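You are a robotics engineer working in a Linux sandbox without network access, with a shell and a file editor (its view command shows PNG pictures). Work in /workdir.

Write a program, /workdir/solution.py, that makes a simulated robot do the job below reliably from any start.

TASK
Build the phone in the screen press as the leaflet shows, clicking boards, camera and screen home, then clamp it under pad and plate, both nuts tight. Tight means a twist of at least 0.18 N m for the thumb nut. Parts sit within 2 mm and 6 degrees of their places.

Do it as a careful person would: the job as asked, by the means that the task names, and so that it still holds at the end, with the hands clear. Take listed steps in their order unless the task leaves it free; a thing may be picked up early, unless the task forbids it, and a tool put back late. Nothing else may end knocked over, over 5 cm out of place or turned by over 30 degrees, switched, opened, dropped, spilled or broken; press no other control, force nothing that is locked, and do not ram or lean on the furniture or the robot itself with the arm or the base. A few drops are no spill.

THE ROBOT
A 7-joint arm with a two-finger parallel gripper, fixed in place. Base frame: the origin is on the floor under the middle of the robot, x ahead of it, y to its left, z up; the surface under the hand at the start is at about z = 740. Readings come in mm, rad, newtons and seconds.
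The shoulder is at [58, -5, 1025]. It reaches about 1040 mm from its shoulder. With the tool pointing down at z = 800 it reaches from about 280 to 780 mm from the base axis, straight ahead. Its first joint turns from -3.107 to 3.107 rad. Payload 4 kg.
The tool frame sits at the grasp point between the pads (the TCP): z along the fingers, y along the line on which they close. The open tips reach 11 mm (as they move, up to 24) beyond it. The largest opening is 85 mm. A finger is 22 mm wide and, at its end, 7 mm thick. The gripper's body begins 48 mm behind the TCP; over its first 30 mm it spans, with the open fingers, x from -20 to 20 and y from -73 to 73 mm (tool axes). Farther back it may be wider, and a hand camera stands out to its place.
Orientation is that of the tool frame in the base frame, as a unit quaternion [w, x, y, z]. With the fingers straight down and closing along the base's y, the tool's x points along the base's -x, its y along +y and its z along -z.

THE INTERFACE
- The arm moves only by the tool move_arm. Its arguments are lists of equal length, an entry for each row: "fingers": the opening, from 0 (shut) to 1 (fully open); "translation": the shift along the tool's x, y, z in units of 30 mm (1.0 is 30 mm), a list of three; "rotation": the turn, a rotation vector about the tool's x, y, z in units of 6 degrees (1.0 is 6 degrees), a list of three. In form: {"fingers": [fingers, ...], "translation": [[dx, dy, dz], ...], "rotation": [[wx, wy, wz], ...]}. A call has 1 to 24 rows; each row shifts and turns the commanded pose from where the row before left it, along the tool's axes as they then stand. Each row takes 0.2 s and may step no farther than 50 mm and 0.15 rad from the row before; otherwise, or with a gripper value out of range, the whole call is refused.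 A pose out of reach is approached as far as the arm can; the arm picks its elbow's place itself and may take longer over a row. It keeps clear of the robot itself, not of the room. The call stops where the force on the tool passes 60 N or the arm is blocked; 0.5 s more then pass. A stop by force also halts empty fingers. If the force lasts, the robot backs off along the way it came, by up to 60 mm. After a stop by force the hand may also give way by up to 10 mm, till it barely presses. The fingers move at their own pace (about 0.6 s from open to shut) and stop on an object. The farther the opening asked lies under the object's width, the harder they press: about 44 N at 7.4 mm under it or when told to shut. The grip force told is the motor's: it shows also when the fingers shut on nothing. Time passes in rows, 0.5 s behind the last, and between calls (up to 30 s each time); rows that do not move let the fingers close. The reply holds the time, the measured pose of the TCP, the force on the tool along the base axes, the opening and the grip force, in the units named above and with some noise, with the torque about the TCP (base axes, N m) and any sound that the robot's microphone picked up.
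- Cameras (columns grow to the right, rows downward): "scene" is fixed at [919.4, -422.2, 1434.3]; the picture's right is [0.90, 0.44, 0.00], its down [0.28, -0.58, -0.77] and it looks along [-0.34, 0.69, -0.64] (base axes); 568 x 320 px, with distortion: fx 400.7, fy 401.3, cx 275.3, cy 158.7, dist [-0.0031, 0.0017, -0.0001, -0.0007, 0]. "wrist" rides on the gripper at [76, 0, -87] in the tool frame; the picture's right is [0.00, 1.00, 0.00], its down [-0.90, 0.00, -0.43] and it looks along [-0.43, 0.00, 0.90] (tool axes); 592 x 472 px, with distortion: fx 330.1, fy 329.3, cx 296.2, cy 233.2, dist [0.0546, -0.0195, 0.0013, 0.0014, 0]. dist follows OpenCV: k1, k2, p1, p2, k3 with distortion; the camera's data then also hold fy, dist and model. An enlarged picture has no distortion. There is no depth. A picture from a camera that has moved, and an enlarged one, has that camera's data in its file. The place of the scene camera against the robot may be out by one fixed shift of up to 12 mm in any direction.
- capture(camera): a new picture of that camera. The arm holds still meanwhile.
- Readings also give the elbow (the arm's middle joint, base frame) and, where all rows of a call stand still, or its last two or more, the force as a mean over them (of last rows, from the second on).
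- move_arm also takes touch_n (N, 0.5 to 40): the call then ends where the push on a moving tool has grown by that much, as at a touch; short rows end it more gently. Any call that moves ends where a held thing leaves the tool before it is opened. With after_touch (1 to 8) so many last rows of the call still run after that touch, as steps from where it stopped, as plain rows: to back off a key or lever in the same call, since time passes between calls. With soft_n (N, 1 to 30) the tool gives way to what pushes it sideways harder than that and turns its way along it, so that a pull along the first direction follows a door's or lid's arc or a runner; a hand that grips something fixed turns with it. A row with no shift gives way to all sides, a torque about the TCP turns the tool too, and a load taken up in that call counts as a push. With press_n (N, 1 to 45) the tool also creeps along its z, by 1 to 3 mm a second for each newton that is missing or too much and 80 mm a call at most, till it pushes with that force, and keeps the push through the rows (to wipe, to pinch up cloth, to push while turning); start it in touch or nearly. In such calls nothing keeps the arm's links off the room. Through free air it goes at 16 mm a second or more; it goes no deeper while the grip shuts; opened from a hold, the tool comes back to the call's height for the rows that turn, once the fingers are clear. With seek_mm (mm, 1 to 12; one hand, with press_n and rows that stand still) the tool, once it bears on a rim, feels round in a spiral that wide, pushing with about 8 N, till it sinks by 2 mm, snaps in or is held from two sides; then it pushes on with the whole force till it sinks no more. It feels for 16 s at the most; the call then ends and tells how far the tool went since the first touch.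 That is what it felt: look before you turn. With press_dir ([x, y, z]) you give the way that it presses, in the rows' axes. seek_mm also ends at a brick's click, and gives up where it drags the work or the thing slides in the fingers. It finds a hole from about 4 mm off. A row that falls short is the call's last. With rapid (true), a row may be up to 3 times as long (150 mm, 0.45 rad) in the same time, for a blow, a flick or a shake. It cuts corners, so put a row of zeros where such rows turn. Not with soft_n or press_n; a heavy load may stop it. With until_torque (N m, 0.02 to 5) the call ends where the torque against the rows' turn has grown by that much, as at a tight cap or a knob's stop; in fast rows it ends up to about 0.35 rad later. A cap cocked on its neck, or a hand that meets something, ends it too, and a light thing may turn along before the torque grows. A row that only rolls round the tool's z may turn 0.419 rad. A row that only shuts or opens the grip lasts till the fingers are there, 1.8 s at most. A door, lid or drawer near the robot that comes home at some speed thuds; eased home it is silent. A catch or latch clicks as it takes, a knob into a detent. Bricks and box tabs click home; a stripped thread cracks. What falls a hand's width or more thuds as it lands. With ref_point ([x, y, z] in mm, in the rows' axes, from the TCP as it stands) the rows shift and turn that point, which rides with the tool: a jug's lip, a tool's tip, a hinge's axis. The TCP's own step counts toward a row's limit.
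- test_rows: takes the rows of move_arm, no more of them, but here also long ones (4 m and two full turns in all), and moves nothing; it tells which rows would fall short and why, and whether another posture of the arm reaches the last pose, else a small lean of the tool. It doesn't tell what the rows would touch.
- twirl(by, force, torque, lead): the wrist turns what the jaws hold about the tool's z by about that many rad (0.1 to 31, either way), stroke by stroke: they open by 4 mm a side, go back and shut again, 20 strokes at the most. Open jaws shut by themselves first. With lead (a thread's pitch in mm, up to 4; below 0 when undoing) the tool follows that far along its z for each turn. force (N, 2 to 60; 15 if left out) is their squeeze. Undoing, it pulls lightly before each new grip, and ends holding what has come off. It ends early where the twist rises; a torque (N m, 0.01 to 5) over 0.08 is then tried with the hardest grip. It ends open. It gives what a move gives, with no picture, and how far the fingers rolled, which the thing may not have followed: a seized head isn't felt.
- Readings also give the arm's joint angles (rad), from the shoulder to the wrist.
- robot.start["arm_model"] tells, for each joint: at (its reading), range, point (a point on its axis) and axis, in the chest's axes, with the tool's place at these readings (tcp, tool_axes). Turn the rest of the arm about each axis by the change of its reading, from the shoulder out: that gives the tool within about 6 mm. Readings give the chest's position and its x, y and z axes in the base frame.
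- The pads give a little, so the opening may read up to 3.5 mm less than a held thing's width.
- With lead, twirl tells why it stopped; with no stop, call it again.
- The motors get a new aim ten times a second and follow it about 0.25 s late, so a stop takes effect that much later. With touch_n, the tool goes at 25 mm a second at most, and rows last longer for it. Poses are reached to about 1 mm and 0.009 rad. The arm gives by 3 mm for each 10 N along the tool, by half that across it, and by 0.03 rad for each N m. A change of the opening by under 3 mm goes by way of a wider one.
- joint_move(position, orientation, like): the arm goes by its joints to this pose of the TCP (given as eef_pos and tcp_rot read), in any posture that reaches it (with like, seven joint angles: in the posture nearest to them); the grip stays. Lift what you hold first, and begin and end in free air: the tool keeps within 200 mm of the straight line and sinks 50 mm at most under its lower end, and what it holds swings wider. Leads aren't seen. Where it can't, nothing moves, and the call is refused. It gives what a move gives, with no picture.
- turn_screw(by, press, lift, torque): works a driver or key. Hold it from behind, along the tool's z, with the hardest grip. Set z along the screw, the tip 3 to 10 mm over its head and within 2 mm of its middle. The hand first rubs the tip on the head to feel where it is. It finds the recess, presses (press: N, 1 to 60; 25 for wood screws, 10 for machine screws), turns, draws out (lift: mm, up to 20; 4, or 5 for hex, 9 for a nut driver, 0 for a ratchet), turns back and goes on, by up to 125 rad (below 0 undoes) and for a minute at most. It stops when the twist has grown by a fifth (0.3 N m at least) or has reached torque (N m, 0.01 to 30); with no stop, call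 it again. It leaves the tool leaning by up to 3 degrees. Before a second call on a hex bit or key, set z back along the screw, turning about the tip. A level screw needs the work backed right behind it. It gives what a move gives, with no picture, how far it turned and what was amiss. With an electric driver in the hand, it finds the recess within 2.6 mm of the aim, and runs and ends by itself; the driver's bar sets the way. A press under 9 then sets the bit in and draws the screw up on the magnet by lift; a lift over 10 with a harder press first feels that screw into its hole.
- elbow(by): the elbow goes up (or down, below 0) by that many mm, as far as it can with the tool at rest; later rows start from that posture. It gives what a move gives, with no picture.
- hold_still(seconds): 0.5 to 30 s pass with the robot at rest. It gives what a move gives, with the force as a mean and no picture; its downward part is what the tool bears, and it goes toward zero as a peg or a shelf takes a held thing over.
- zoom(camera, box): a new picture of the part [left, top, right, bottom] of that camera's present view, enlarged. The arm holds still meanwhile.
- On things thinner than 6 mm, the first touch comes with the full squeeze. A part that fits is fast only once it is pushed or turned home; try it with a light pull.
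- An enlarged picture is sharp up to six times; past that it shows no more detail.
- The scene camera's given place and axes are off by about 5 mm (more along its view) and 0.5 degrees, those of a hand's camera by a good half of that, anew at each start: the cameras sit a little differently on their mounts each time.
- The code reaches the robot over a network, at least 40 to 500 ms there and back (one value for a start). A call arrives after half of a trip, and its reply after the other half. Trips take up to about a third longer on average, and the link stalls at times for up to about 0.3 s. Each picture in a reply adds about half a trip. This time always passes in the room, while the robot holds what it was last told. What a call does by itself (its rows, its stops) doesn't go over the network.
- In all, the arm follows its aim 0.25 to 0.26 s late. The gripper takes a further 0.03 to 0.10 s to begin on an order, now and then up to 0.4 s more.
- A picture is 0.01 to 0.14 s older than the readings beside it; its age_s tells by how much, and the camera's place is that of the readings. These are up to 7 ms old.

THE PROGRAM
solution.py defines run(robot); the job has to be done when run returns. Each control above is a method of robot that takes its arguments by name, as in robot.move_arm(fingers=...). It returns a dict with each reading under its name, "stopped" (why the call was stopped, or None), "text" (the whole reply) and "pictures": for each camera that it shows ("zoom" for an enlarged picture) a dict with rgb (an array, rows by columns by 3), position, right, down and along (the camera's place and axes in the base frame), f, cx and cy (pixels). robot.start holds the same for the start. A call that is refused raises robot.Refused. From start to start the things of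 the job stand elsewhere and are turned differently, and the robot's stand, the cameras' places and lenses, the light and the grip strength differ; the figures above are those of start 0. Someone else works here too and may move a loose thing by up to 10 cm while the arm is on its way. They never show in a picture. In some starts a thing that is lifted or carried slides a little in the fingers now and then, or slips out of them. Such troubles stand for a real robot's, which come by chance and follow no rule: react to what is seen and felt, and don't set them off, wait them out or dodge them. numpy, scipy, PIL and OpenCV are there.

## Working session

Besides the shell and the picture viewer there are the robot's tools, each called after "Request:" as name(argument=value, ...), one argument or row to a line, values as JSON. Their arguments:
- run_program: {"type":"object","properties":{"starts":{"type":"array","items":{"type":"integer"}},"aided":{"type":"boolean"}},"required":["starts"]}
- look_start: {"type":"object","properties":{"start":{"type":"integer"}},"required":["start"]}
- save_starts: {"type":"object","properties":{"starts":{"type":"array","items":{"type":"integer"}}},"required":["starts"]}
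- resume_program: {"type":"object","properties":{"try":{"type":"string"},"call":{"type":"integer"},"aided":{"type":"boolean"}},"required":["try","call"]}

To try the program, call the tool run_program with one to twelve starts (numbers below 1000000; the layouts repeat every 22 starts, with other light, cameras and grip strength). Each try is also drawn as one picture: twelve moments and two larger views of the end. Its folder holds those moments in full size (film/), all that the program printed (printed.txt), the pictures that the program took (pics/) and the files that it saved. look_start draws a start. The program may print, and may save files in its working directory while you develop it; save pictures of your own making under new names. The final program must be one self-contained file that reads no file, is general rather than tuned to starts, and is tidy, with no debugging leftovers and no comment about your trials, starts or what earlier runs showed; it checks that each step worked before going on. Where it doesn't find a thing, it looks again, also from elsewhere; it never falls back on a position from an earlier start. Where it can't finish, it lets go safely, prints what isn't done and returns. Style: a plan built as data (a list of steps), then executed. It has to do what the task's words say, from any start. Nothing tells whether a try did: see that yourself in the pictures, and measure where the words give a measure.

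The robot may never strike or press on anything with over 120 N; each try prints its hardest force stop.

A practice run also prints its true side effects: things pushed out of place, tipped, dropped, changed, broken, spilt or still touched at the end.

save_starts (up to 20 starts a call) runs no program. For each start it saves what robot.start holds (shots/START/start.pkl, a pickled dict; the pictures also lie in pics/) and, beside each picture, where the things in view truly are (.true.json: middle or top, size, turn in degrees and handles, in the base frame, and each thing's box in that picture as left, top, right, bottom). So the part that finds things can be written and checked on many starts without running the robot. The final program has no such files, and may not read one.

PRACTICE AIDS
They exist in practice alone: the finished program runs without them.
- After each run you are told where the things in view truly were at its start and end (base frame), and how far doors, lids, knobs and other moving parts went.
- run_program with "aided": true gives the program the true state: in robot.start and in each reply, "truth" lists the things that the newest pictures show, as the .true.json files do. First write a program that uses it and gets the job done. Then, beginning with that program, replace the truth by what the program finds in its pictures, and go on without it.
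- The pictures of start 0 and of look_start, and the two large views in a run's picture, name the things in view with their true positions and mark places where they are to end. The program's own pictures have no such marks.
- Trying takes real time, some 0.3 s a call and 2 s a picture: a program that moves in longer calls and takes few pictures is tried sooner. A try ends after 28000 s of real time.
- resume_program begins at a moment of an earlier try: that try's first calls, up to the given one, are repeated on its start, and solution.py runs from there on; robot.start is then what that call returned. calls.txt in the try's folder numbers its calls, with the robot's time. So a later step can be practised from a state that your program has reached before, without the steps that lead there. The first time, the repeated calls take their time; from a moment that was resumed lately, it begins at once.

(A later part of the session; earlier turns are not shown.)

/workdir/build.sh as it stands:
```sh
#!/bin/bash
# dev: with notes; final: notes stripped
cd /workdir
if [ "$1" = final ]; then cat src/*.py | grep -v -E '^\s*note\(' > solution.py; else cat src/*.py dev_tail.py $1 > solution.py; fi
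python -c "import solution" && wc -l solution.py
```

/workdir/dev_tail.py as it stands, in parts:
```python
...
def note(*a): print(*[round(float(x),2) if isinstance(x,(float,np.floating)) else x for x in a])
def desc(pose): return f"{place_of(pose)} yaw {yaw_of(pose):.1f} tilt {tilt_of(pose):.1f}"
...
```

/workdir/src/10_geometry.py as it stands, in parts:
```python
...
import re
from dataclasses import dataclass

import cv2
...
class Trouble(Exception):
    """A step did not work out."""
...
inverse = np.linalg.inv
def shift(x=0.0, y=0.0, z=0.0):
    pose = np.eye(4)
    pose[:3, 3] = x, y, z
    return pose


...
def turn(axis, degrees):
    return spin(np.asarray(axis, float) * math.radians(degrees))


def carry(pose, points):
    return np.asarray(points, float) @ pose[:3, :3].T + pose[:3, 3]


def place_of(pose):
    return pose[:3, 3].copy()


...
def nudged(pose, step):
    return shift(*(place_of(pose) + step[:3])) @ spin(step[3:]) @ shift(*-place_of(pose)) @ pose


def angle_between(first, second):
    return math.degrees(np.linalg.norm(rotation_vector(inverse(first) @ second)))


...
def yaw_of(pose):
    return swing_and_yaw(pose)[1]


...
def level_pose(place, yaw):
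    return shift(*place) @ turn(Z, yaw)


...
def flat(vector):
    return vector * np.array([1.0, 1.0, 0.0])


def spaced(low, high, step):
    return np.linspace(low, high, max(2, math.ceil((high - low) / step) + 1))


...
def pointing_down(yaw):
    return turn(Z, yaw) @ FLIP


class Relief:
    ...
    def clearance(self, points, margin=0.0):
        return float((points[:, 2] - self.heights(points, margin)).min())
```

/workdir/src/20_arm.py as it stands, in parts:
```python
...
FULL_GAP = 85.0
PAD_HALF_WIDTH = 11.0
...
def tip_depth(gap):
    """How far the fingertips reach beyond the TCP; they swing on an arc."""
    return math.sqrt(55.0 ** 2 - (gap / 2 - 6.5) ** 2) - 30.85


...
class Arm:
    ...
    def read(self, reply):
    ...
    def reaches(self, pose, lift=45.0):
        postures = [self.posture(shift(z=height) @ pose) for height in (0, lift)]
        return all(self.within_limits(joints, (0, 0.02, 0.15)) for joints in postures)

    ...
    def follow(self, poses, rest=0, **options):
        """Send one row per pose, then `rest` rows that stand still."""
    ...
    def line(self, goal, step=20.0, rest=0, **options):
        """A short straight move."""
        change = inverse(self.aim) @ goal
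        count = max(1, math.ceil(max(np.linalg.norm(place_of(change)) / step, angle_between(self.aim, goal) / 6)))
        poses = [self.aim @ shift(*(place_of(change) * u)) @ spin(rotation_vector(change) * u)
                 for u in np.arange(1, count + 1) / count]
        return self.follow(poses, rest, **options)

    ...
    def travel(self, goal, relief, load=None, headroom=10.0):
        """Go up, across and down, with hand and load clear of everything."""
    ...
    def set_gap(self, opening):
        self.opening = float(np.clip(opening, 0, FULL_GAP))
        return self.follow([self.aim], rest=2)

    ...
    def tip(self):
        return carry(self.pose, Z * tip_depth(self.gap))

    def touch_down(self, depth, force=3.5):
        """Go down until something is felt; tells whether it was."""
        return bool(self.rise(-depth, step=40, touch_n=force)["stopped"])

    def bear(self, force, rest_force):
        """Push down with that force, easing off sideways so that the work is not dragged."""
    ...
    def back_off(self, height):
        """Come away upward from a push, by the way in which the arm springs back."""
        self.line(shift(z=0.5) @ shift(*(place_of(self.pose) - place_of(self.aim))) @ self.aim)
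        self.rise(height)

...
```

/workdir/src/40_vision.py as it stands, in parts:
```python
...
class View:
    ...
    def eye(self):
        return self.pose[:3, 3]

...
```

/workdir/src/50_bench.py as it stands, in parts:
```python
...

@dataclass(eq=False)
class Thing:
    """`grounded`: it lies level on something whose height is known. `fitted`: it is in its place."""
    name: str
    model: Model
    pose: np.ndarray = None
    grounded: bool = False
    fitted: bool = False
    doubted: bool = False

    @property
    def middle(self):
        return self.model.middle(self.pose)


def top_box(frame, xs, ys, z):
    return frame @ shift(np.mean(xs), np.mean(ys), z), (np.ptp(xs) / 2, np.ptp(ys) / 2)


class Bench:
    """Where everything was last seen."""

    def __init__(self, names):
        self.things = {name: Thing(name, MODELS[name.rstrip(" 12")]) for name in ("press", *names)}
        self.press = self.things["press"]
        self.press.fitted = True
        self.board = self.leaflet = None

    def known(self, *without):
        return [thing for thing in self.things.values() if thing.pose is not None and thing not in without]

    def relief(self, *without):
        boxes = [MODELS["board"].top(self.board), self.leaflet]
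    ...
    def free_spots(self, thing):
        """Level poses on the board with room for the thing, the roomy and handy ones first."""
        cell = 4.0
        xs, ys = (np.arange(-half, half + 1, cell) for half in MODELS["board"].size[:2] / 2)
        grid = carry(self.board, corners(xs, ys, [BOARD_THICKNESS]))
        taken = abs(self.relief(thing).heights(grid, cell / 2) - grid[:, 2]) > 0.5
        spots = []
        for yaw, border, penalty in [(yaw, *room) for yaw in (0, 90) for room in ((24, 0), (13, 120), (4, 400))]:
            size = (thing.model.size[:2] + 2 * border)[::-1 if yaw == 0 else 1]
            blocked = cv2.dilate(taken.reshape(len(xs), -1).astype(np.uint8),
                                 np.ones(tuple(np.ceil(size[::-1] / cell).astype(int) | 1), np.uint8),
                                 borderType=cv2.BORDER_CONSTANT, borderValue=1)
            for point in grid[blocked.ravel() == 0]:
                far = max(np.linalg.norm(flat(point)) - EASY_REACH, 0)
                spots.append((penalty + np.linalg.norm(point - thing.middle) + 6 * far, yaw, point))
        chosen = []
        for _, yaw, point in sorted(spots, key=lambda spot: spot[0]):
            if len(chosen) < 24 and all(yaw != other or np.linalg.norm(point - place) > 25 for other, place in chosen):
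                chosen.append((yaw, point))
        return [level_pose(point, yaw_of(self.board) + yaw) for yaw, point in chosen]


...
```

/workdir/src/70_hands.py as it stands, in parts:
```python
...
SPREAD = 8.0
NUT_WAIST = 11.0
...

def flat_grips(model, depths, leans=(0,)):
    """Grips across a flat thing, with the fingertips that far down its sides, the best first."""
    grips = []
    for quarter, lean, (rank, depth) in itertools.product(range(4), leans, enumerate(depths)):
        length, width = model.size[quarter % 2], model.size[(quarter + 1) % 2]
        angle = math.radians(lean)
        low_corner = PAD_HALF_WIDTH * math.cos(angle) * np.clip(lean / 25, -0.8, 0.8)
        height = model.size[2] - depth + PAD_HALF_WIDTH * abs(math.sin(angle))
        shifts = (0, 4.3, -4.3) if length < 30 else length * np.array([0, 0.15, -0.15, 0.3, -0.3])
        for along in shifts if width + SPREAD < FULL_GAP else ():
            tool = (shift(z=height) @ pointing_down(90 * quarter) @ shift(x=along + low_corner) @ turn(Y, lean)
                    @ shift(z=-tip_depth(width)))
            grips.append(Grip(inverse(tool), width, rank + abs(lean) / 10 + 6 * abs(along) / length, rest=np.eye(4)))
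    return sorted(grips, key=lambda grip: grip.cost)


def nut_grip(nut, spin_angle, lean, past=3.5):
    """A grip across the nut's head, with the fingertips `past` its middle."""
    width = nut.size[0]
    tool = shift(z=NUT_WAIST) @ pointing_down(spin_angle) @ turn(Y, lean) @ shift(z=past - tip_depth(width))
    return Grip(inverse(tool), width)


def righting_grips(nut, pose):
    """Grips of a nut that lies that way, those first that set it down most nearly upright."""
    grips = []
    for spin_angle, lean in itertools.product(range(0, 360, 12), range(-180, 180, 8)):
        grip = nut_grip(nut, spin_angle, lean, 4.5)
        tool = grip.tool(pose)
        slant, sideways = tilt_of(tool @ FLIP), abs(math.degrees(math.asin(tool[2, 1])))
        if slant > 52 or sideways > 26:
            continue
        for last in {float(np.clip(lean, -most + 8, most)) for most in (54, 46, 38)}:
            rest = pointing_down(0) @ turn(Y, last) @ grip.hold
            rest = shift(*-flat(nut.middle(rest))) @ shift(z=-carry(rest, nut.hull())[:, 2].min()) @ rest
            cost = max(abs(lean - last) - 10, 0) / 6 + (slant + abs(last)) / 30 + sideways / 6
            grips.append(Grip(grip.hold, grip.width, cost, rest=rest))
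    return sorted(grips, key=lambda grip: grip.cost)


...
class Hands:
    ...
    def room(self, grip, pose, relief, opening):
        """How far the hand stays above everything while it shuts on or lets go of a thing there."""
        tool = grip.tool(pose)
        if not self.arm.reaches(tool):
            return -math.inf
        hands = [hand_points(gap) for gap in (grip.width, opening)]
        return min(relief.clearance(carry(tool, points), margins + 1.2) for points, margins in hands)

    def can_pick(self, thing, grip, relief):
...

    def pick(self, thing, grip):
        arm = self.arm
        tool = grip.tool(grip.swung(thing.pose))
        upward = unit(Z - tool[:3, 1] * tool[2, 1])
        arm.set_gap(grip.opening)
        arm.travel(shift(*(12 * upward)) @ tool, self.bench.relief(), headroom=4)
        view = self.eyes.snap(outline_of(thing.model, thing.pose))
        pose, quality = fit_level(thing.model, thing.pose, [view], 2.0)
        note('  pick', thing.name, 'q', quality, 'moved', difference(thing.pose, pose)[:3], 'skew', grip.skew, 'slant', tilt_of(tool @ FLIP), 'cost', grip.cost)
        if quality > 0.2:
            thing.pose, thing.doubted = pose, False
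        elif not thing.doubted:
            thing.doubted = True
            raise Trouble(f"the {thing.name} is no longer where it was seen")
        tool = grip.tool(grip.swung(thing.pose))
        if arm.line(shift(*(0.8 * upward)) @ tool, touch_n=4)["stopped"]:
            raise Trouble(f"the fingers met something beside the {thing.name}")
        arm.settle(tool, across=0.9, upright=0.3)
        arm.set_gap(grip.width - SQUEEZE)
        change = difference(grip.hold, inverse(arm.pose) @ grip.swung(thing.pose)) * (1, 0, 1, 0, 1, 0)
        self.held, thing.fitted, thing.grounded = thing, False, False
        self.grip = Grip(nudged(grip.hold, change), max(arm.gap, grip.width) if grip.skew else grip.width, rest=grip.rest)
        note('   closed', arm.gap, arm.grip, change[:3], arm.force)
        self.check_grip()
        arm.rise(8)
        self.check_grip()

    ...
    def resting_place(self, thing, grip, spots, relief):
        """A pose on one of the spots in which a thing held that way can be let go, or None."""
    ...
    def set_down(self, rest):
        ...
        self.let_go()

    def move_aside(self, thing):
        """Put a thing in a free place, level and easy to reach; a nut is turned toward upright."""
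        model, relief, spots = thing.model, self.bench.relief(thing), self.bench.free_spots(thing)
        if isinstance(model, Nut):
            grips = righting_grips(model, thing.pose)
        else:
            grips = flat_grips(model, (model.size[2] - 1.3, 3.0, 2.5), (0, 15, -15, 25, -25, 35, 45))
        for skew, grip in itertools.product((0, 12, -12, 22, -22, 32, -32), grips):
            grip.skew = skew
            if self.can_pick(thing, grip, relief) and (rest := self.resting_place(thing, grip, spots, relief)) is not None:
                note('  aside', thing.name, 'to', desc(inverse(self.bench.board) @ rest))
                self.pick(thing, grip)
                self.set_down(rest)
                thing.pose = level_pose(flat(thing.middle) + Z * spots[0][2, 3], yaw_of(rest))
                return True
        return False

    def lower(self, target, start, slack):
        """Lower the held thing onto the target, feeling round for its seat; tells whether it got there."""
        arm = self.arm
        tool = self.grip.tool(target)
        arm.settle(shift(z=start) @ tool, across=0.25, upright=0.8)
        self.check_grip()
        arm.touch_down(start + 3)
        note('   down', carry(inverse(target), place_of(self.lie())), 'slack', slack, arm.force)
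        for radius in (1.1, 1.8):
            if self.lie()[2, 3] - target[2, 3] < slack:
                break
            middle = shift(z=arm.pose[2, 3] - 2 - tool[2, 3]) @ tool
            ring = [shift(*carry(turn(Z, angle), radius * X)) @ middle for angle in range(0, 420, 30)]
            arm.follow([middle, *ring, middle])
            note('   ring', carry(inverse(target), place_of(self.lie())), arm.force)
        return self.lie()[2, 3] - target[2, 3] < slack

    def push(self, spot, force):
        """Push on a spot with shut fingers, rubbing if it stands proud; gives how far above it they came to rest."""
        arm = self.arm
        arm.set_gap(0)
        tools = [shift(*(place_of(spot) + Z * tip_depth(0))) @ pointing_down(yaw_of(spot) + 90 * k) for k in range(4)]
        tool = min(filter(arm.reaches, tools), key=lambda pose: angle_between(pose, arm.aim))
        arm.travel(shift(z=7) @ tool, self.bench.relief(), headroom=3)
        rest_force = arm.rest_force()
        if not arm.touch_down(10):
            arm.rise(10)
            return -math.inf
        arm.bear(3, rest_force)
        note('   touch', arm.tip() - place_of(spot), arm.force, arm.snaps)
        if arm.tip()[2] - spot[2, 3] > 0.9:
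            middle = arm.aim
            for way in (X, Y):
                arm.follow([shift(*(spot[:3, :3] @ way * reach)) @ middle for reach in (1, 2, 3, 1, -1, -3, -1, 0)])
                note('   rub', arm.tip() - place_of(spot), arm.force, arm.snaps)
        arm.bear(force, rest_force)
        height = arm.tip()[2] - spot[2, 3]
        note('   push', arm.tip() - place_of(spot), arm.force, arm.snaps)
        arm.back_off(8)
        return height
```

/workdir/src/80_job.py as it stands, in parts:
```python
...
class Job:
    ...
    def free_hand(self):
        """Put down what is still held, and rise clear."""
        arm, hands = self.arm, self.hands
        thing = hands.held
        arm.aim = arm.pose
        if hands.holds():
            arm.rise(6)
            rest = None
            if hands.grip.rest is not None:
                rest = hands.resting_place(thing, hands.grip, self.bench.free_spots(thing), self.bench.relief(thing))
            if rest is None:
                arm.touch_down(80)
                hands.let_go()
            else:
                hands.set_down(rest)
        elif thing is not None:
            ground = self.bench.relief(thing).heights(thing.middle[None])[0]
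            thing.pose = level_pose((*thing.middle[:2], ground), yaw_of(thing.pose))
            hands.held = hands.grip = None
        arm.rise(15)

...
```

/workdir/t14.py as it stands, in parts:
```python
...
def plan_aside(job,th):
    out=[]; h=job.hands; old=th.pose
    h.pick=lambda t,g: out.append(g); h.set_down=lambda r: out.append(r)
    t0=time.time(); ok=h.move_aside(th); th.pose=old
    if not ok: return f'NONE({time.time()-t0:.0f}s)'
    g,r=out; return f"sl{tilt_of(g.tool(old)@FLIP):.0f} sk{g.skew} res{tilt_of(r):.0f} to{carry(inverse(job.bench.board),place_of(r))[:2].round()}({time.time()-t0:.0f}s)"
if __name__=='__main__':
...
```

View /workdir/v/a.png

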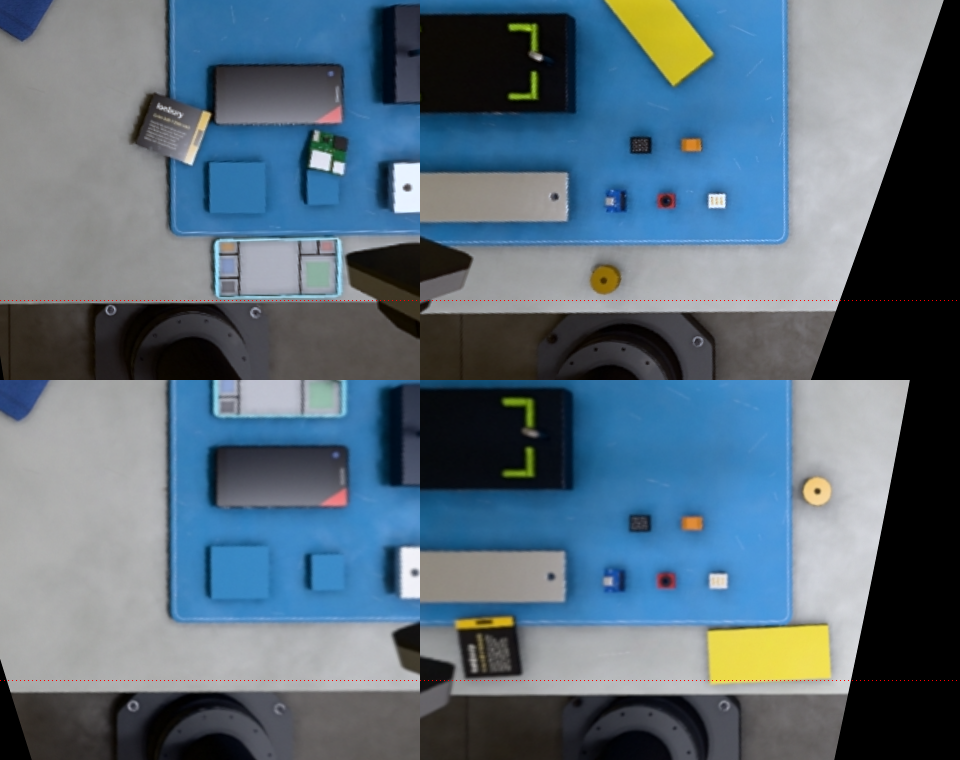

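```bash
cd /workdir; python - <<'E'
def sub(f,a,b,n=1):
    s=open(f).read(); assert a in s,(f,a); open(f,'w').write(s.replace(a,b,n))
h='src/70_hands.py'
s=open(h).read()
a=s.index("@dataclass\nclass Grip"); b=s.index("def flat_grips")
s=s[:a]+'''@dataclass
class Grip:
    """A way to hold a thing: its pose in the tool frame and its width between the pads.

    `rest` is the way up in which it is set down when it is only being moved. With
    `play`, the thing may prove that much wider; `skew` is the angle by which the
    closing fingers swing it round first.
    """
    hold: np.ndarray
    width: float
    rest: np.ndarray
    cost: float = 0.0
    play: float = 0.0
    skew: float = 0.0

    def tool(self, pose):
        return pose @ inverse(self.hold)

    def swung(self, pose):
        pivot = carry(self.tool(pose), Z * tip_depth(self.width))
        return shift(*pivot) @ turn(Z, self.skew) @ shift(*-pivot) @ pose

    def skewed(self, skew):
        angle = math.radians(abs(skew))
        return replace(self, skew=skew, play=self.width * (1 / math.cos(angle) - 1) + 2 * PAD_HALF_WIDTH * math.tan(angle))

    @property
    def opening(self):
        return min(self.width + self.play + SPREAD, FULL_GAP)


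'''+s[b:]
s=s.replace("Grip(inverse(tool), width, rank + abs(lean) / 10 + 6 * abs(along) / length, rest=np.eye(4))","Grip(inverse(tool), width, np.eye(4), rank + abs(lean) / 10 + 6 * abs(along) / length)")
s=s.replace("    return Grip(inverse(tool), width)\n",'''    return Grip(inverse(tool), width, np.eye(4))


def resting(model, pose):
    """That way up, standing on the origin."""
    return shift(*-flat(model.middle(pose))) @ shift(z=-carry(pose, model.hull())[:, 2].min()) @ pose
''')
s=s.replace('''            rest = pointing_down(0) @ turn(Y, last) @ grip.hold
            rest = shift(*-flat(nut.middle(rest))) @ shift(z=-carry(rest, nut.hull())[:, 2].min()) @ rest
            cost = max(abs(lean - last) - 10, 0) / 6 + (slant + abs(last)) / 30 + sideways / 6
            grips.append(Grip(grip.hold, grip.width, cost, rest=rest))
    return sorted(grips, key=lambda grip: grip.cost)
''','''            cost = max(abs(lean - last) - 10, 0) / 5 + (slant + abs(last)) / 30 + sideways / 6
            grips.append(replace(grip, rest=resting(nut, pointing_down(0) @ turn(Y, last) @ grip.hold), cost=cost))
    return sorted(grips, key=lambda grip: grip.cost)


def snatching_grips(nut, pose):
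    """Grips that take a nut from any side, just as it lies."""
    grips, hull = [], carry(pose, nut.hull())
    for heading, lean, past in itertools.product(range(0, 360, 15), (0, 15, 25, 35, 45), (6, 3)):
        across = carry(turn(Z, -heading), hull)[:, 1]
        width = np.ptp(across)
        waist = carry(pose, Z * NUT_WAIST)
        off_centre = (across.min() + across.max()) / 2 - carry(turn(Z, -heading), waist)[1]
        tool = (shift(*waist) @ pointing_down(heading) @ shift(y=off_centre) @ turn(Y, lean)
                @ shift(z=past - tip_depth(width)))
        grips.append(Grip(inverse(tool) @ pose, nut.size[2], resting(nut, pose), lean / 10 - past / 3, width - nut.size[2]))
    return sorted(grips, key=lambda grip: grip.cost)
''')
s=s.replace("for gap in (grip.width, opening)]","for gap in spaced(grip.width, opening, 9)]")
s=s.replace("self.grip = Grip(nudged(grip.hold, change), max(arm.gap, grip.width) if grip.skew else grip.width, rest=grip.rest)",
"self.grip = Grip(nudged(grip.hold, change), np.clip(arm.gap, grip.width, grip.width + grip.play), grip.rest)")
a=s.index("    def move_aside"); b=s.index("    def lower(")
s=s[:a]+'''    def relocate(self, thing, grips):
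        """Move the thing to a free place with the first grip that will do; tells whether one did."""
        relief, spots = self.bench.relief(thing), self.bench.free_spots(thing)
        for grip in grips:
            if self.can_pick(thing, grip, relief) and (rest := self.resting_place(thing, grip, spots, relief)) is not None:
                note('  aside', thing.name, 'to', desc(inverse(self.bench.board) @ rest))
                self.pick(thing, grip)
                self.set_down(rest)
                thing.pose = level_pose(flat(thing.middle) + Z * spots[0][2, 3], yaw_of(rest))
                return True
        return False

    def drag_free(self, thing, grips):
        """Slide a thing a little way off from what it lies against; tells whether that was worth trying."""
        arm, relief = self.arm, self.bench.relief(thing)
        for distance, angle in itertools.product((5, 8, 11, 14), range(0, 360, 45)):
            way = carry(turn(Z, yaw_of(thing.pose) + angle), X)
            moved = replace(thing, pose=shift(*(way * distance)) @ thing.pose)
            if (relief.clearance(carry(moved.pose, thing.model.hull()), -1) > -0.6
                    and any(self.can_pick(moved, grip, relief) for grip in grips)):
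                note('  drag', thing.name, distance, angle)
                self.touch(thing.pose @ shift(z=thing.model.size[2]), 4)
                arm.line(shift(*(way * (distance + 3))) @ arm.aim, step=3, rest=1)
                arm.back_off(15)
                thing.pose = moved.pose
                return True
        return False

    def move_aside(self, thing):
        """Put a thing in a free place, level and easy to reach; a nut is turned toward upright."""
        model = thing.model
        if isinstance(model, Nut):
            return self.relocate(thing, righting_grips(model, thing.pose) + snatching_grips(model, thing.pose))
        depths = (model.size[2] - 1.3, 3.0, 2.5)
        grips = flat_grips(model, depths, (0, 15, -15, 25, -25, 35, 45))
        return (self.relocate(thing, grips) or self.drag_free(thing, flat_grips(model, depths[1:2]))
                or self.relocate(thing, (grip.skewed(skew) for skew in (12, -12, 22, -22, 32, -32) for grip in grips)))

'''+s[b:]
a=s.index("    def push(")
s=s[:a]+'''    def touch(self, spot, force):
        """Set the shut fingers on a spot with that force; gives the force reading in free air."""
        arm = self.arm
        arm.set_gap(0)
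        tools = [shift(*(place_of(spot) + Z * tip_depth(0))) @ pointing_down(yaw_of(spot) + 90 * k) for k in range(4)]
        tool = min(tools, key=lambda pose: angle_between(pose, arm.aim) + 999 * (not arm.reaches(pose)))
        arm.travel(shift(z=7) @ tool, self.bench.relief(), headroom=3)
        rest_force = arm.rest_force()
        if not arm.touch_down(12):
            raise Trouble("the fingers felt nothing where they were to push")
        arm.bear(force, rest_force)
        return rest_force

    def push(self, spot, force):
        """Push on a spot, rubbing if it stands proud; gives how far above it the fingers came to rest."""
        arm = self.arm
        rest_force = self.touch(spot, 3)
        note('   touch', arm.tip() - place_of(spot), arm.force, arm.snaps)
        if arm.tip()[2] - spot[2, 3] > 0.9:
            middle = arm.aim
            for way in (X, Y):
                arm.follow([shift(*(spot[:3, :3] @ way * reach)) @ middle for reach in (1, 2, 3, 1, -1, -3, -1, 0)])
                note('   rub', arm.tip() - place_of(spot), arm.force, arm.snaps)
        arm.bear(force, rest_force)
        height = arm.tip()[2] - spot[2, 3]
        note('   push', arm.tip() - place_of(spot), arm.force, arm.snaps)
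        arm.back_off(8)
        return height


'''
open(h,'w').write(s)
sub('src/10_geometry.py',"import dataclass\n","import dataclass, replace\n")
sub('src/50_bench.py',"((24, 0), (13, 120), (4, 400))","((38, 0), (24, 60), (13, 220), (4, 500))")
sub('src/80_job.py','''            rest = None
            if hands.grip.rest is not None:
                rest = hands''','''            rest = hands''')
sub('t14.py',"    t0=time.time(); ok","    h.touch=lambda *a: out.append('drag'); h.arm.line=h.arm.back_off=lambda *a,**k: None\n    t0=time.time(); ok")
sub('t14.py',"    g,r=out;","    if out==['drag']: return 'drag'\n    g,r=out;")
sub('t14.py',"sk{g.skew}","sk{g.skew} pl{g.play:.0f}")
E
python t14.py | grep -v -E "main board|battery" | tr -s ' ' | tr '\n' ';' ; ./build.sh
```

```text
0 ; pad r920 t4 under [] indirect sl25 sk0.0 pl0 res0 to[206. 36.](0s); nut 1 r695 t90 under [] ; h0 sl6 sk0.0 pl0 res30 to[140. 5.](0s); h45 sl22 sk0.0 pl0 res14 to[139. 6.](0s); h90 sl6 sk0.0 pl0 res30 to[140. 5.](1s); h135 sl6 sk0.0 pl0 res30 to[140. 5.](1s); h180 sl38 sk0.0 pl0 res6 to[138. 7.](0s); h270 sl38 sk0.0 pl0 res6 to[138. 7.](0s);1 ; pad r845 t5 under [] indirect sl35 sk12 pl6 res0 to[198. 36.](0s);2 ; nut 2 r750 t50 under [] ; h0 sl2 sk0.0 pl0 res6 to[154. 55.](0s); h45 sl2 sk0.0 pl0 res6 to[154. 55.](0s); h90 sl6 sk0.0 pl0 res6 to[154. 55.](0s); h135 sl6 sk0.0 pl0 res6 to[155. 56.](0s); h180 sl6 sk0.0 pl0 res6 to[155. 56.](0s); h270 sl6 sk0.0 pl0 res6 to[154. 55.](0s);3 ;4 ; pad r873 t0 under [] indirect sl25 sk0.0 pl0 res0 to[186. 72.](0s); nut 2 r833 t48 under [] ; h0 sl12 sk0.0 pl0 res6 to[203. 8.](0s); h45 sl12 sk0.0 pl0 res6 to[203. 8.](0s); h90 sl15 sk0.0 pl12 res48 to[205. 3.](1s); h135 sl15 sk0.0 pl12 res48 to[208. 10.](1s); h180 sl12 sk0.0 pl0 res6 to[203. 8.](0s);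 h270 sl15 sk0.0 pl10 res48 to[199. 13.](1s);5 ; housing r618 t6 under [] indirect drag; nut 1 r920 t0 under [] indirect sl28 sk0.0 pl0 res0 to[266. -48.](0s); nut 2 r796 t0 under [] indirect sl4 sk0.0 pl0 res0 to[266. -48.](0s);6 ; pad r892 t0 under [] indirect sl25 sk0.0 pl0 res0 to[186. 20.](0s); nut 1 r709 t90 under [] ; h0 sl6 sk0.0 pl0 res30 to[ 279. -114.](0s); h45 sl6 sk0.0 pl0 res30 to[ 282. -116.](0s); h90 sl38 sk0.0 pl0 res6 to[ 282. -113.](0s); h135 sl38 sk0.0 pl0 res6 to[ 283. -112.](0s); h180 sl6 sk0.0 pl0 res38 to[ 286. -114.](1s); h270 sl38 sk0.0 pl0 res6 to[ 281. -112.](0s); nut 2 r812 t0 under [] indirect sl12 sk0.0 pl0 res0 to[138. 8.](0s);7 ;8 ; housing r445 t0 under [] indirect drag; nut 1 r870 t0 under [] indirect sl20 sk0.0 pl0 res0 to[262. 0.](0s);9 ; nut 1 r872 t51 under [] ; h0 sl20 sk0.0 pl0 res14 to[154. 22.](0s); h45 NONE(1s); h90 NONE(1s); h135 NONE(1s); h180 sl17 sk0.0 pl0 res6 to[175. 8.](0s); h270 sl45 sk0.0 pl12 res51 to[169. 11.](1s); nut 2 r824 t0 under [] indirect sl12 sk0.0 pl0 res0 to[174. 8.](0s);2019 solution.py
```

```bash
cd /workdir && ls && wc -l src/*.py dev_tail.py && cat build.sh && cat src/10_geometry.py src/20_arm.py
```

```text
base_explore.py
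build.sh
cal0.py
corr0.npy
dev_base.py
dev_collect.py
dev_exp.py
dev_survey.py
dev_tail.py
fits.pkl
lay.py
montage.py
o1.py
o2.py
o3.py
o4.py
offl.py
offlib.py
pics
runs
shots
solution.py
src
src_v1
start0
t1.py
t10.py
t11.py
t12.py
t13.py
t14.py
t15.py
t2.py
t3.py
t4.py
t5.py
t6.py
t7.py
t8.py
t9.py
v
  146 src/10_geometry.py
  266 src/20_arm.py
  257 src/30_models.py
  357 src/40_vision.py
  154 src/50_bench.py
  210 src/60_finder.py
  284 src/70_hands.py
  314 src/80_job.py
   31 dev_tail.py
 2019 total
#!/bin/bash
# dev: with notes; final: notes stripped
cd /workdir
if [ "$1" = final ]; then cat src/*.py | grep -v -E '^\s*note\(' > solution.py; else cat src/*.py dev_tail.py $1 > solution.py; fi
python -c "import solution" && wc -l solution.py
"""Build a phone in the screen press and clamp it under pad and plate.

Lengths are in mm and poses are 4x4 matrices in the base frame. The press, the
job board and every part have their x along the phone, toward its camera end,
their y away from the robot and their origin in the middle of their underside.
"""
import copy
import itertools
import math
import re
from dataclasses import dataclass, replace

import cv2
import numpy as np
from scipy.spatial.transform import Rotation


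class Trouble(Exception):
    """A step did not work out."""


# ------------------------------------------------------------------ geometry

X, Y, Z = np.eye(3)
inverse = np.linalg.inv


def shift(x=0.0, y=0.0, z=0.0):
    pose = np.eye(4)
    pose[:3, 3] = x, y, z
    return pose


def spin(vector):
    pose = np.eye(4)
    pose[:3, :3] = cv2.Rodrigues(np.array(vector, float))[0]
    return pose


def turn(axis, degrees):
    return spin(np.asarray(axis, float) * math.radians(degrees))


def carry(pose, points):
    return np.asarray(points, float) @ pose[:3, :3].T + pose[:3, 3]


def place_of(pose):
    return pose[:3, 3].copy()


def rotation_vector(pose):
    return Rotation.from_matrix(pose[:3, :3]).as_rotvec()


def difference(start, end):
    """The shift and the turn, along the base's axes, that lead from one pose to the other."""
    return np.r_[place_of(end) - place_of(start), rotation_vector(end @ inverse(start))]


def nudged(pose, step):
    return shift(*(place_of(pose) + step[:3])) @ spin(step[3:]) @ shift(*-place_of(pose)) @ pose


def angle_between(first, second):
    return math.degrees(np.linalg.norm(rotation_vector(inverse(first) @ second)))


def tilt_of(pose):
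    return math.degrees(math.acos(np.clip(pose[2, 2], -1, 1)))


def swing_and_yaw(pose):
    """Split an orientation into a turn about the vertical and a later swing."""
    axis = np.cross(Z, pose[:3, 2])
    size = np.linalg.norm(axis)
    swing = axis / size * math.atan2(size, pose[2, 2]) if size > 1e-9 else np.zeros(3)
    return swing, heading_of((spin(-swing) @ pose)[:, 0])


def yaw_of(pose):
    return swing_and_yaw(pose)[1]


def heading_of(vector):
    return math.degrees(math.atan2(vector[1], vector[0]))


def level_pose(place, yaw):
    return shift(*place) @ turn(Z, yaw)


def wrap(degrees, period=360):
    return (degrees + period / 2) % period - period / 2


def unit(vectors):
    return vectors / np.maximum(np.linalg.norm(vectors, axis=-1, keepdims=True), 1e-9)


def flat(vector):
    return vector * np.array([1.0, 1.0, 0.0])


def spaced(low, high, step):
    return np.linspace(low, high, max(2, math.ceil((high - low) / step) + 1))


def corners(xs, ys, zs):
    return np.array(list(itertools.product(xs, ys, zs)), float)


FLIP = turn(Y, 180)


def pointing_down(yaw):
    return turn(Z, yaw) @ FLIP


class Relief:
    """The heights of everything on the bench, as the top faces of boxes."""

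    def __init__(self, floor, boxes):
        """Each box is the pose of its top face's middle with half its length and width."""
        self.floor = floor
        self.poses = np.array([pose for pose, _ in boxes]).reshape(-1, 4, 4)
        self.halves = np.array([half for _, half in boxes], float).reshape(-1, 2)

    def heights(self, points, margin=0.0):
        if not len(self.poses):
            return np.full(len(points), self.floor)
        origin, axes = self.poses[:, :3, 3], self.poses[:, :3, :3]
        dx = points[:, 0, None] - origin[:, 0]
        dy = points[:, 1, None] - origin[:, 1]
        dz = -(dx * axes[:, 0, 2] + dy * axes[:, 1, 2]) / axes[:, 2, 2]
        inside, margin = True, np.reshape(margin, (-1, 1))
        for k in range(2):
            along = dx * axes[:, 0, k] + dy * axes[:, 1, k] + dz * axes[:, 2, k]
            inside = inside & (abs(along) < self.halves[:, k] + margin / axes[:, 2, 2] ** k)
        slope = np.hypot(axes[:, 0, 2], axes[:, 1, 2]) / axes[:, 2, 2]
        return np.where(inside, origin[:, 2] + dz + margin * slope, self.floor).max(axis=1, initial=self.floor)

    def clearance(self, points, margin=0.0):
        return float((points[:, 2] - self.heights(points, margin)).min())


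# ----------------------------------------------------------------------- arm

FULL_GAP = 85.0
PAD_HALF_WIDTH = 11.0
PAD_THICKNESS = 7.0
ARM_STIFFNESS = 1.6
SPLAY = 0.25
THREAD_PITCH = 1.0


def tip_depth(gap):
    """How far the fingertips reach beyond the TCP; they swing on an arc."""
    return math.sqrt(55.0 ** 2 - (gap / 2 - 6.5) ** 2) - 30.85


def finger_boxes(gap):
    """Pads, their backs and their links, as x, y and z ranges in the tool frame."""
    tip, inner = tip_depth(gap), gap / 2
    one_side = [
        (PAD_HALF_WIDTH, (inner, inner + PAD_THICKNESS), (tip - 38, tip)),
        (8, (inner + PAD_THICKNESS, inner + 14), (tip - 38, tip - 9)),
        (18, (inner, inner + 20), (tip - 60, tip - 38)),
        (12, (inner + 20, min(inner + 55, 75)), (-75, tip - 46)),
    ]
    return [((-half, half), sorted((side * near, side * far)), heights)
            for half, (near, far), heights in one_side for side in (1, -1)]


PALM = ((-20, 20), (-73, 73), (-78, -48))
BODY_BOXES = [
    PALM,
    ((-40, 40), (-40, 40), (-340, -70)),
    ((55, 100), (-18, 18), (-120, -76)),
    ((35, 78), (-50, 50), (-165, -125)),
    ((-60, -35), (-20, 20), (-110, -55)),
]


def box_skin(box, step):
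    grid = corners(*(spaced(low, high, step) for low, high in box))
    on_face = [np.isclose(grid[:, k], end) for k in range(3) for end in box[k]]
    return grid[np.any(on_face, axis=0)]


BODY_POINTS = np.vstack([box_skin(box, 24) for box in BODY_BOXES])


def hand_points(gap):
    """Points all over the hand, each with the sideways margin that it needs."""
    boxes = finger_boxes(gap)
    tips = [corners(spaced(*xs, 4), spaced(*ys, 4), (zs[1], zs[1] - 6)) for xs, ys, zs in boxes[:2]]
    groups = [(np.vstack(tips), 0.0),
              (np.vstack([box_skin(box, 8) for box in boxes[:4]]), 0.0),
              (np.vstack([box_skin(box, 13) for box in boxes[4:]]), 5.0),
              (BODY_POINTS, 11.0)]
    return (np.vstack([points for points, _ in groups]),
            np.concatenate([np.full(len(points), margin) for points, margin in groups]))


class Arm:
    """Moves the tool and keeps track of its commanded and measured pose."""

    def __init__(self, robot):
        self.robot = robot
        model = robot.start["arm_model"]
        joints = np.array(model["point"]) + robot.start["chest position"]
        tcp = np.array(model["tcp"]) + robot.start["chest position"]
        self.shoulder = np.r_[joints[0, :2], joints[1, 2]]
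        self.links = np.linalg.norm(np.diff([joints[1], joints[3], joints[5], tcp], axis=0), axis=1)
        self.opening = FULL_GAP
        self.dice = np.random.default_rng(0)
        self.snaps = 0
        self.read(robot.start)
        self.aim = self.pose

    def read(self, reply):
        w, x, y, z = reply["tcp_rot"]
        self.pose = shift(*reply["eef_pos"])
        self.pose[:3, :3] = Rotation.from_quat([x, y, z, w]).as_matrix()
        self.gap = reply["finger_gap"]
        self.grip = reply["finger_force"]
        self.snaps += reply["text"].count("snap")
        self.joints = np.array(reply["joint angles"])
        self.force = np.array(reply.get("mean force", reply["contact_force"]))
        return reply

    def posture(self, pose, near=None):
        """Joint angles with the elbow up, or None if the pose is out of reach."""
        upper, fore, hand = self.links
        wrist = place_of(pose) - hand * pose[:3, 2] - self.shoulder
        span = np.linalg.norm(wrist)
        if not 290 < span < upper + fore - 4:
            return None
        heading = math.atan2(wrist[1], wrist[0])
        lean = math.acos(wrist[2] / span) - math.acos((upper ** 2 + span ** 2 - fore ** 2) / (2 * upper * span))
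        bend = math.pi - math.acos((upper ** 2 + fore ** 2 - span ** 2) / (2 * upper * fore))
        rest = (spin(Z * heading) @ spin(Y * (lean + bend))).T @ pose @ turn(Z, 180)
        angles = np.array([-math.atan2(rest[1, 2], rest[0, 2]), math.acos(np.clip(rest[2, 2], -1, 1)),
                           -math.atan2(rest[2, 1], -rest[2, 0])])
        choices = np.array([angles, angles * (1, -1, 1) + (math.pi, 0, math.pi)])
        middle = np.zeros(3) if near is None else near[4:]
        choices = middle + wrap(choices - middle, 2 * math.pi)
        cost = abs(choices - middle) @ ((1, 0, 0) if near is None else (1, 1, 1))
        return np.r_[-heading, lean, 0, bend, choices[cost.argmin()]]

    @staticmethod
    def within_limits(joints, spare=0.0):
        return joints is not None and bool(np.all(abs(joints[4:]) < np.array([2.9, 2.0, 2.95]) - spare))

    def reaches(self, pose, lift=45.0):
        postures = [self.posture(shift(z=height) @ pose) for height in (0, lift)]
        return all(self.within_limits(joints, (0, 0.02, 0.15)) for joints in postures)

    def course(self, start, goal, bow):
        """Poses along a line that bows toward the robot, turning the way round that the wrist allows."""
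        swing0, yaw0 = swing_and_yaw(start @ FLIP)
        swing1, yaw1 = swing_and_yaw(goal @ FLIP)
        short = wrap(yaw1 - yaw0)
        inward = -unit(flat(place_of(start) + place_of(goal)))
        options = []
        for twist in (short, short - math.copysign(360, short)):
            angle = math.hypot(math.radians(twist), np.linalg.norm(swing1 - swing0))
            distance = np.linalg.norm(place_of(goal) - place_of(start)) + 4 * bow
            count = max(1, math.ceil(max(distance / 12, angle / 0.065)))
            poses = [shift(*(place_of(start) * (1 - u) + place_of(goal) * u + 4 * u * (1 - u) * bow * inward))
                     @ spin(swing0 * (1 - u) + swing1 * u) @ pointing_down(yaw0 + twist * u)
                     for u in np.linspace(0, 1, count + 1)]
            joints, strain = self.joints, 0.0
            for pose in poses:
                found = self.posture(pose, joints)
                joints = joints if found is None else found
                strain += max(0.0, abs(joints[6]) - 2.95)
            options.append((strain + 1e-3 * abs(twist), poses))
        return min(options, key=lambda option: option[0])[1]

    def follow(self, poses, rest=0, **options):
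        """Send one row per pose, then `rest` rows that stand still."""
        poses = list(poses) + [poses[-1]] * rest
        for first in range(0, len(poses), 24):
            batch = [self.aim] + poses[first:first + 24]
            steps = [inverse(a) @ b for a, b in zip(batch, batch[1:])]
            reply = self.read(self.robot.move_arm(
                fingers=[self.opening / FULL_GAP] * len(steps),
                translation=[(place_of(step) / 30).tolist() for step in steps],
                rotation=[(np.degrees(rotation_vector(step)) / 6).tolist() for step in steps],
                **options))
            self.aim = batch[-1]
            if reply["stopped"] or "out of reach" in reply["text"] or "press_n" in options:
                self.resume_from(batch[0], batch[-1], reply)
                break
        return reply

    def resume_from(self, start, goal, reply):
        """Where the commanded pose lies after a call that was cut short."""
        if "on the row's line" in (reply["stopped"] or "") and angle_between(start, goal) < 0.5:
            line = unit(place_of(goal) - place_of(start))
            self.aim = shift(*(line * (line @ (place_of(self.pose) - place_of(start))))) @ start
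        else:
            self.aim = self.pose

    def line(self, goal, step=20.0, rest=0, **options):
        """A short straight move."""
        change = inverse(self.aim) @ goal
        count = max(1, math.ceil(max(np.linalg.norm(place_of(change)) / step, angle_between(self.aim, goal) / 6)))
        poses = [self.aim @ shift(*(place_of(change) * u)) @ spin(rotation_vector(change) * u)
                 for u in np.arange(1, count + 1) / count]
        return self.follow(poses, rest, **options)

    def rise(self, height, **options):
        return self.line(shift(z=height) @ self.aim, **options)

    def travel(self, goal, relief, load=None, headroom=10.0):
        """Go up, across and down, with hand and load clear of everything."""
        points, margins = hand_points(self.gap)
        margins = margins + 6
        if load is not None:
            points, margins = np.vstack([points, load]), np.r_[margins, np.full(len(load), 8.0)]
        for bow in (0, 70, 160):
            course = self.course(self.aim, goal, bow)
            lacks = np.array([headroom - relief.clearance(carry(pose, points), margins) for pose in course])
            heights = np.array([pose[2, 3] for pose in course])
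            cruise = (heights + lacks).max() if lacks.max() > 0 else 0.0
            across = [shift(z=max(0.0, cruise - height)) @ pose for pose, height in zip(course, heights)]
            if all(self.within_limits(self.posture(pose), (0, 0, -9)) for pose in across[1:]):
                break
        pace = 3 if angle_between(across[0], across[1]) < 2.6 else 2
        reply = self.follow(self.climb(course[0], across[0]) + across[:0:-pace][::-1]
                            + self.climb(across[-1], course[-1]))
        if reply["stopped"] or np.linalg.norm(place_of(self.pose) - place_of(goal)) > 8:
            raise Trouble("the arm was stopped on its way: " + (reply["stopped"] or "out of reach"))
        self.aim = nudged(self.aim, 0.3 * difference(self.aim, self.pose))

    @staticmethod
    def climb(start, goal):
        rise = goal[2, 3] - start[2, 3]
        if abs(rise) < 0.1:
            return []
        count = math.ceil(abs(rise) / 20)
        return [start] + [shift(z=rise * (k + 1) / count) @ start for k in range(count)] + [goal]

    def settle(self, goal, across=0.3, upright=0.45, tries=30):
        """Creep onto a pose. The joints move in small steps, so the aim is varied till one fits."""
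        outward = unit(flat(place_of(goal) - self.shoulder))
        axes = np.array([np.cross(Z, outward), outward, Z])
        tip = Z * tip_depth(self.gap)
        offset, roll = np.zeros(3), np.zeros(3)
        for attempt in range(tries):
            self.line(nudged(goal, np.r_[offset @ axes, roll[[1, 0, 2]] * (1, 1, 0) @ axes]))
            miss = axes @ (carry(self.pose, tip) - carry(goal, tip))
            off = abs(miss) > np.array([across, across, upright]) * (1 + attempt / tries)
            if not off.any():
                break
            off[1:] = off[1:].any()
            lag = axes @ (place_of(self.pose) - place_of(self.aim))
            self.aim = shift(*(off * lag * np.where(abs(lag) > 1.2, 0.7, 1 / min(attempt + 3, 6)) @ axes)) @ self.aim
            offset[off] = self.dice.uniform(-0.2, 0.2, off.sum())
            roll[off] = self.dice.uniform(-0.004, 0.004, off.sum())

    def set_gap(self, opening):
        self.opening = float(np.clip(opening, 0, FULL_GAP))
        return self.follow([self.aim], rest=2)

    def open_clear(self, relief):
        """Rise until the fingers can open wide, and open them."""
        hands = [hand_points(gap) for gap in np.linspace(self.gap, FULL_GAP, 6)]
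        lack = 6 - min(relief.clearance(carry(self.aim, points), margins + 4) for points, margins in hands)
        if lack > 0:
            self.rise(min(lack, 60))
        self.set_gap(FULL_GAP)

    def rest_force(self):
        self.follow([self.aim], rest=2)
        return self.force

    def tip(self):
        return carry(self.pose, Z * tip_depth(self.gap))

    def touch_down(self, depth, force=3.5):
        """Go down until something is felt; tells whether it was."""
        return bool(self.rise(-depth, step=40, touch_n=force)["stopped"])

    def bear(self, force, rest_force):
        """Push down with that force, easing off sideways so that the work is not dragged."""
        inward = unit(flat(self.shoulder - place_of(self.pose)))
        for _ in range(10):
            push = self.force - rest_force
            if push[2] > 0.9 * force:
                break
            down = min(max((force - push[2]) / ARM_STIFFNESS, 0.8), 5.0)
            aside = np.clip(flat(push) / (3 * ARM_STIFFNESS), -1, 1) + inward * down * SPLAY
            self.line(shift(*(aside - Z * down)) @ self.aim, rest=2)

    def back_off(self, height):
        """Come away upward from a push, by the way in which the arm springs back."""
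        self.line(shift(z=0.5) @ shift(*(place_of(self.pose) - place_of(self.aim))) @ self.aim)
        self.rise(height)

    def twirl(self, angle, torque):
        """Turn a nut down; gives the angle turned and whether the twist rose to the torque."""
        reply = self.read(self.robot.twirl(by=angle, force=20, lead=THREAD_PITCH, torque=torque))
        note('   twirl', angle, torque, brief(reply), [key for key in reply if 'roll' in key])
        self.aim, self.opening = self.pose, min(self.gap, FULL_GAP)
        rolled = re.search(r"fingers rolled: (-?[\d.]+)", reply["text"])
        return float(rolled[1]) if rolled else 0.0, "rose to the torque" in reply["text"]
```

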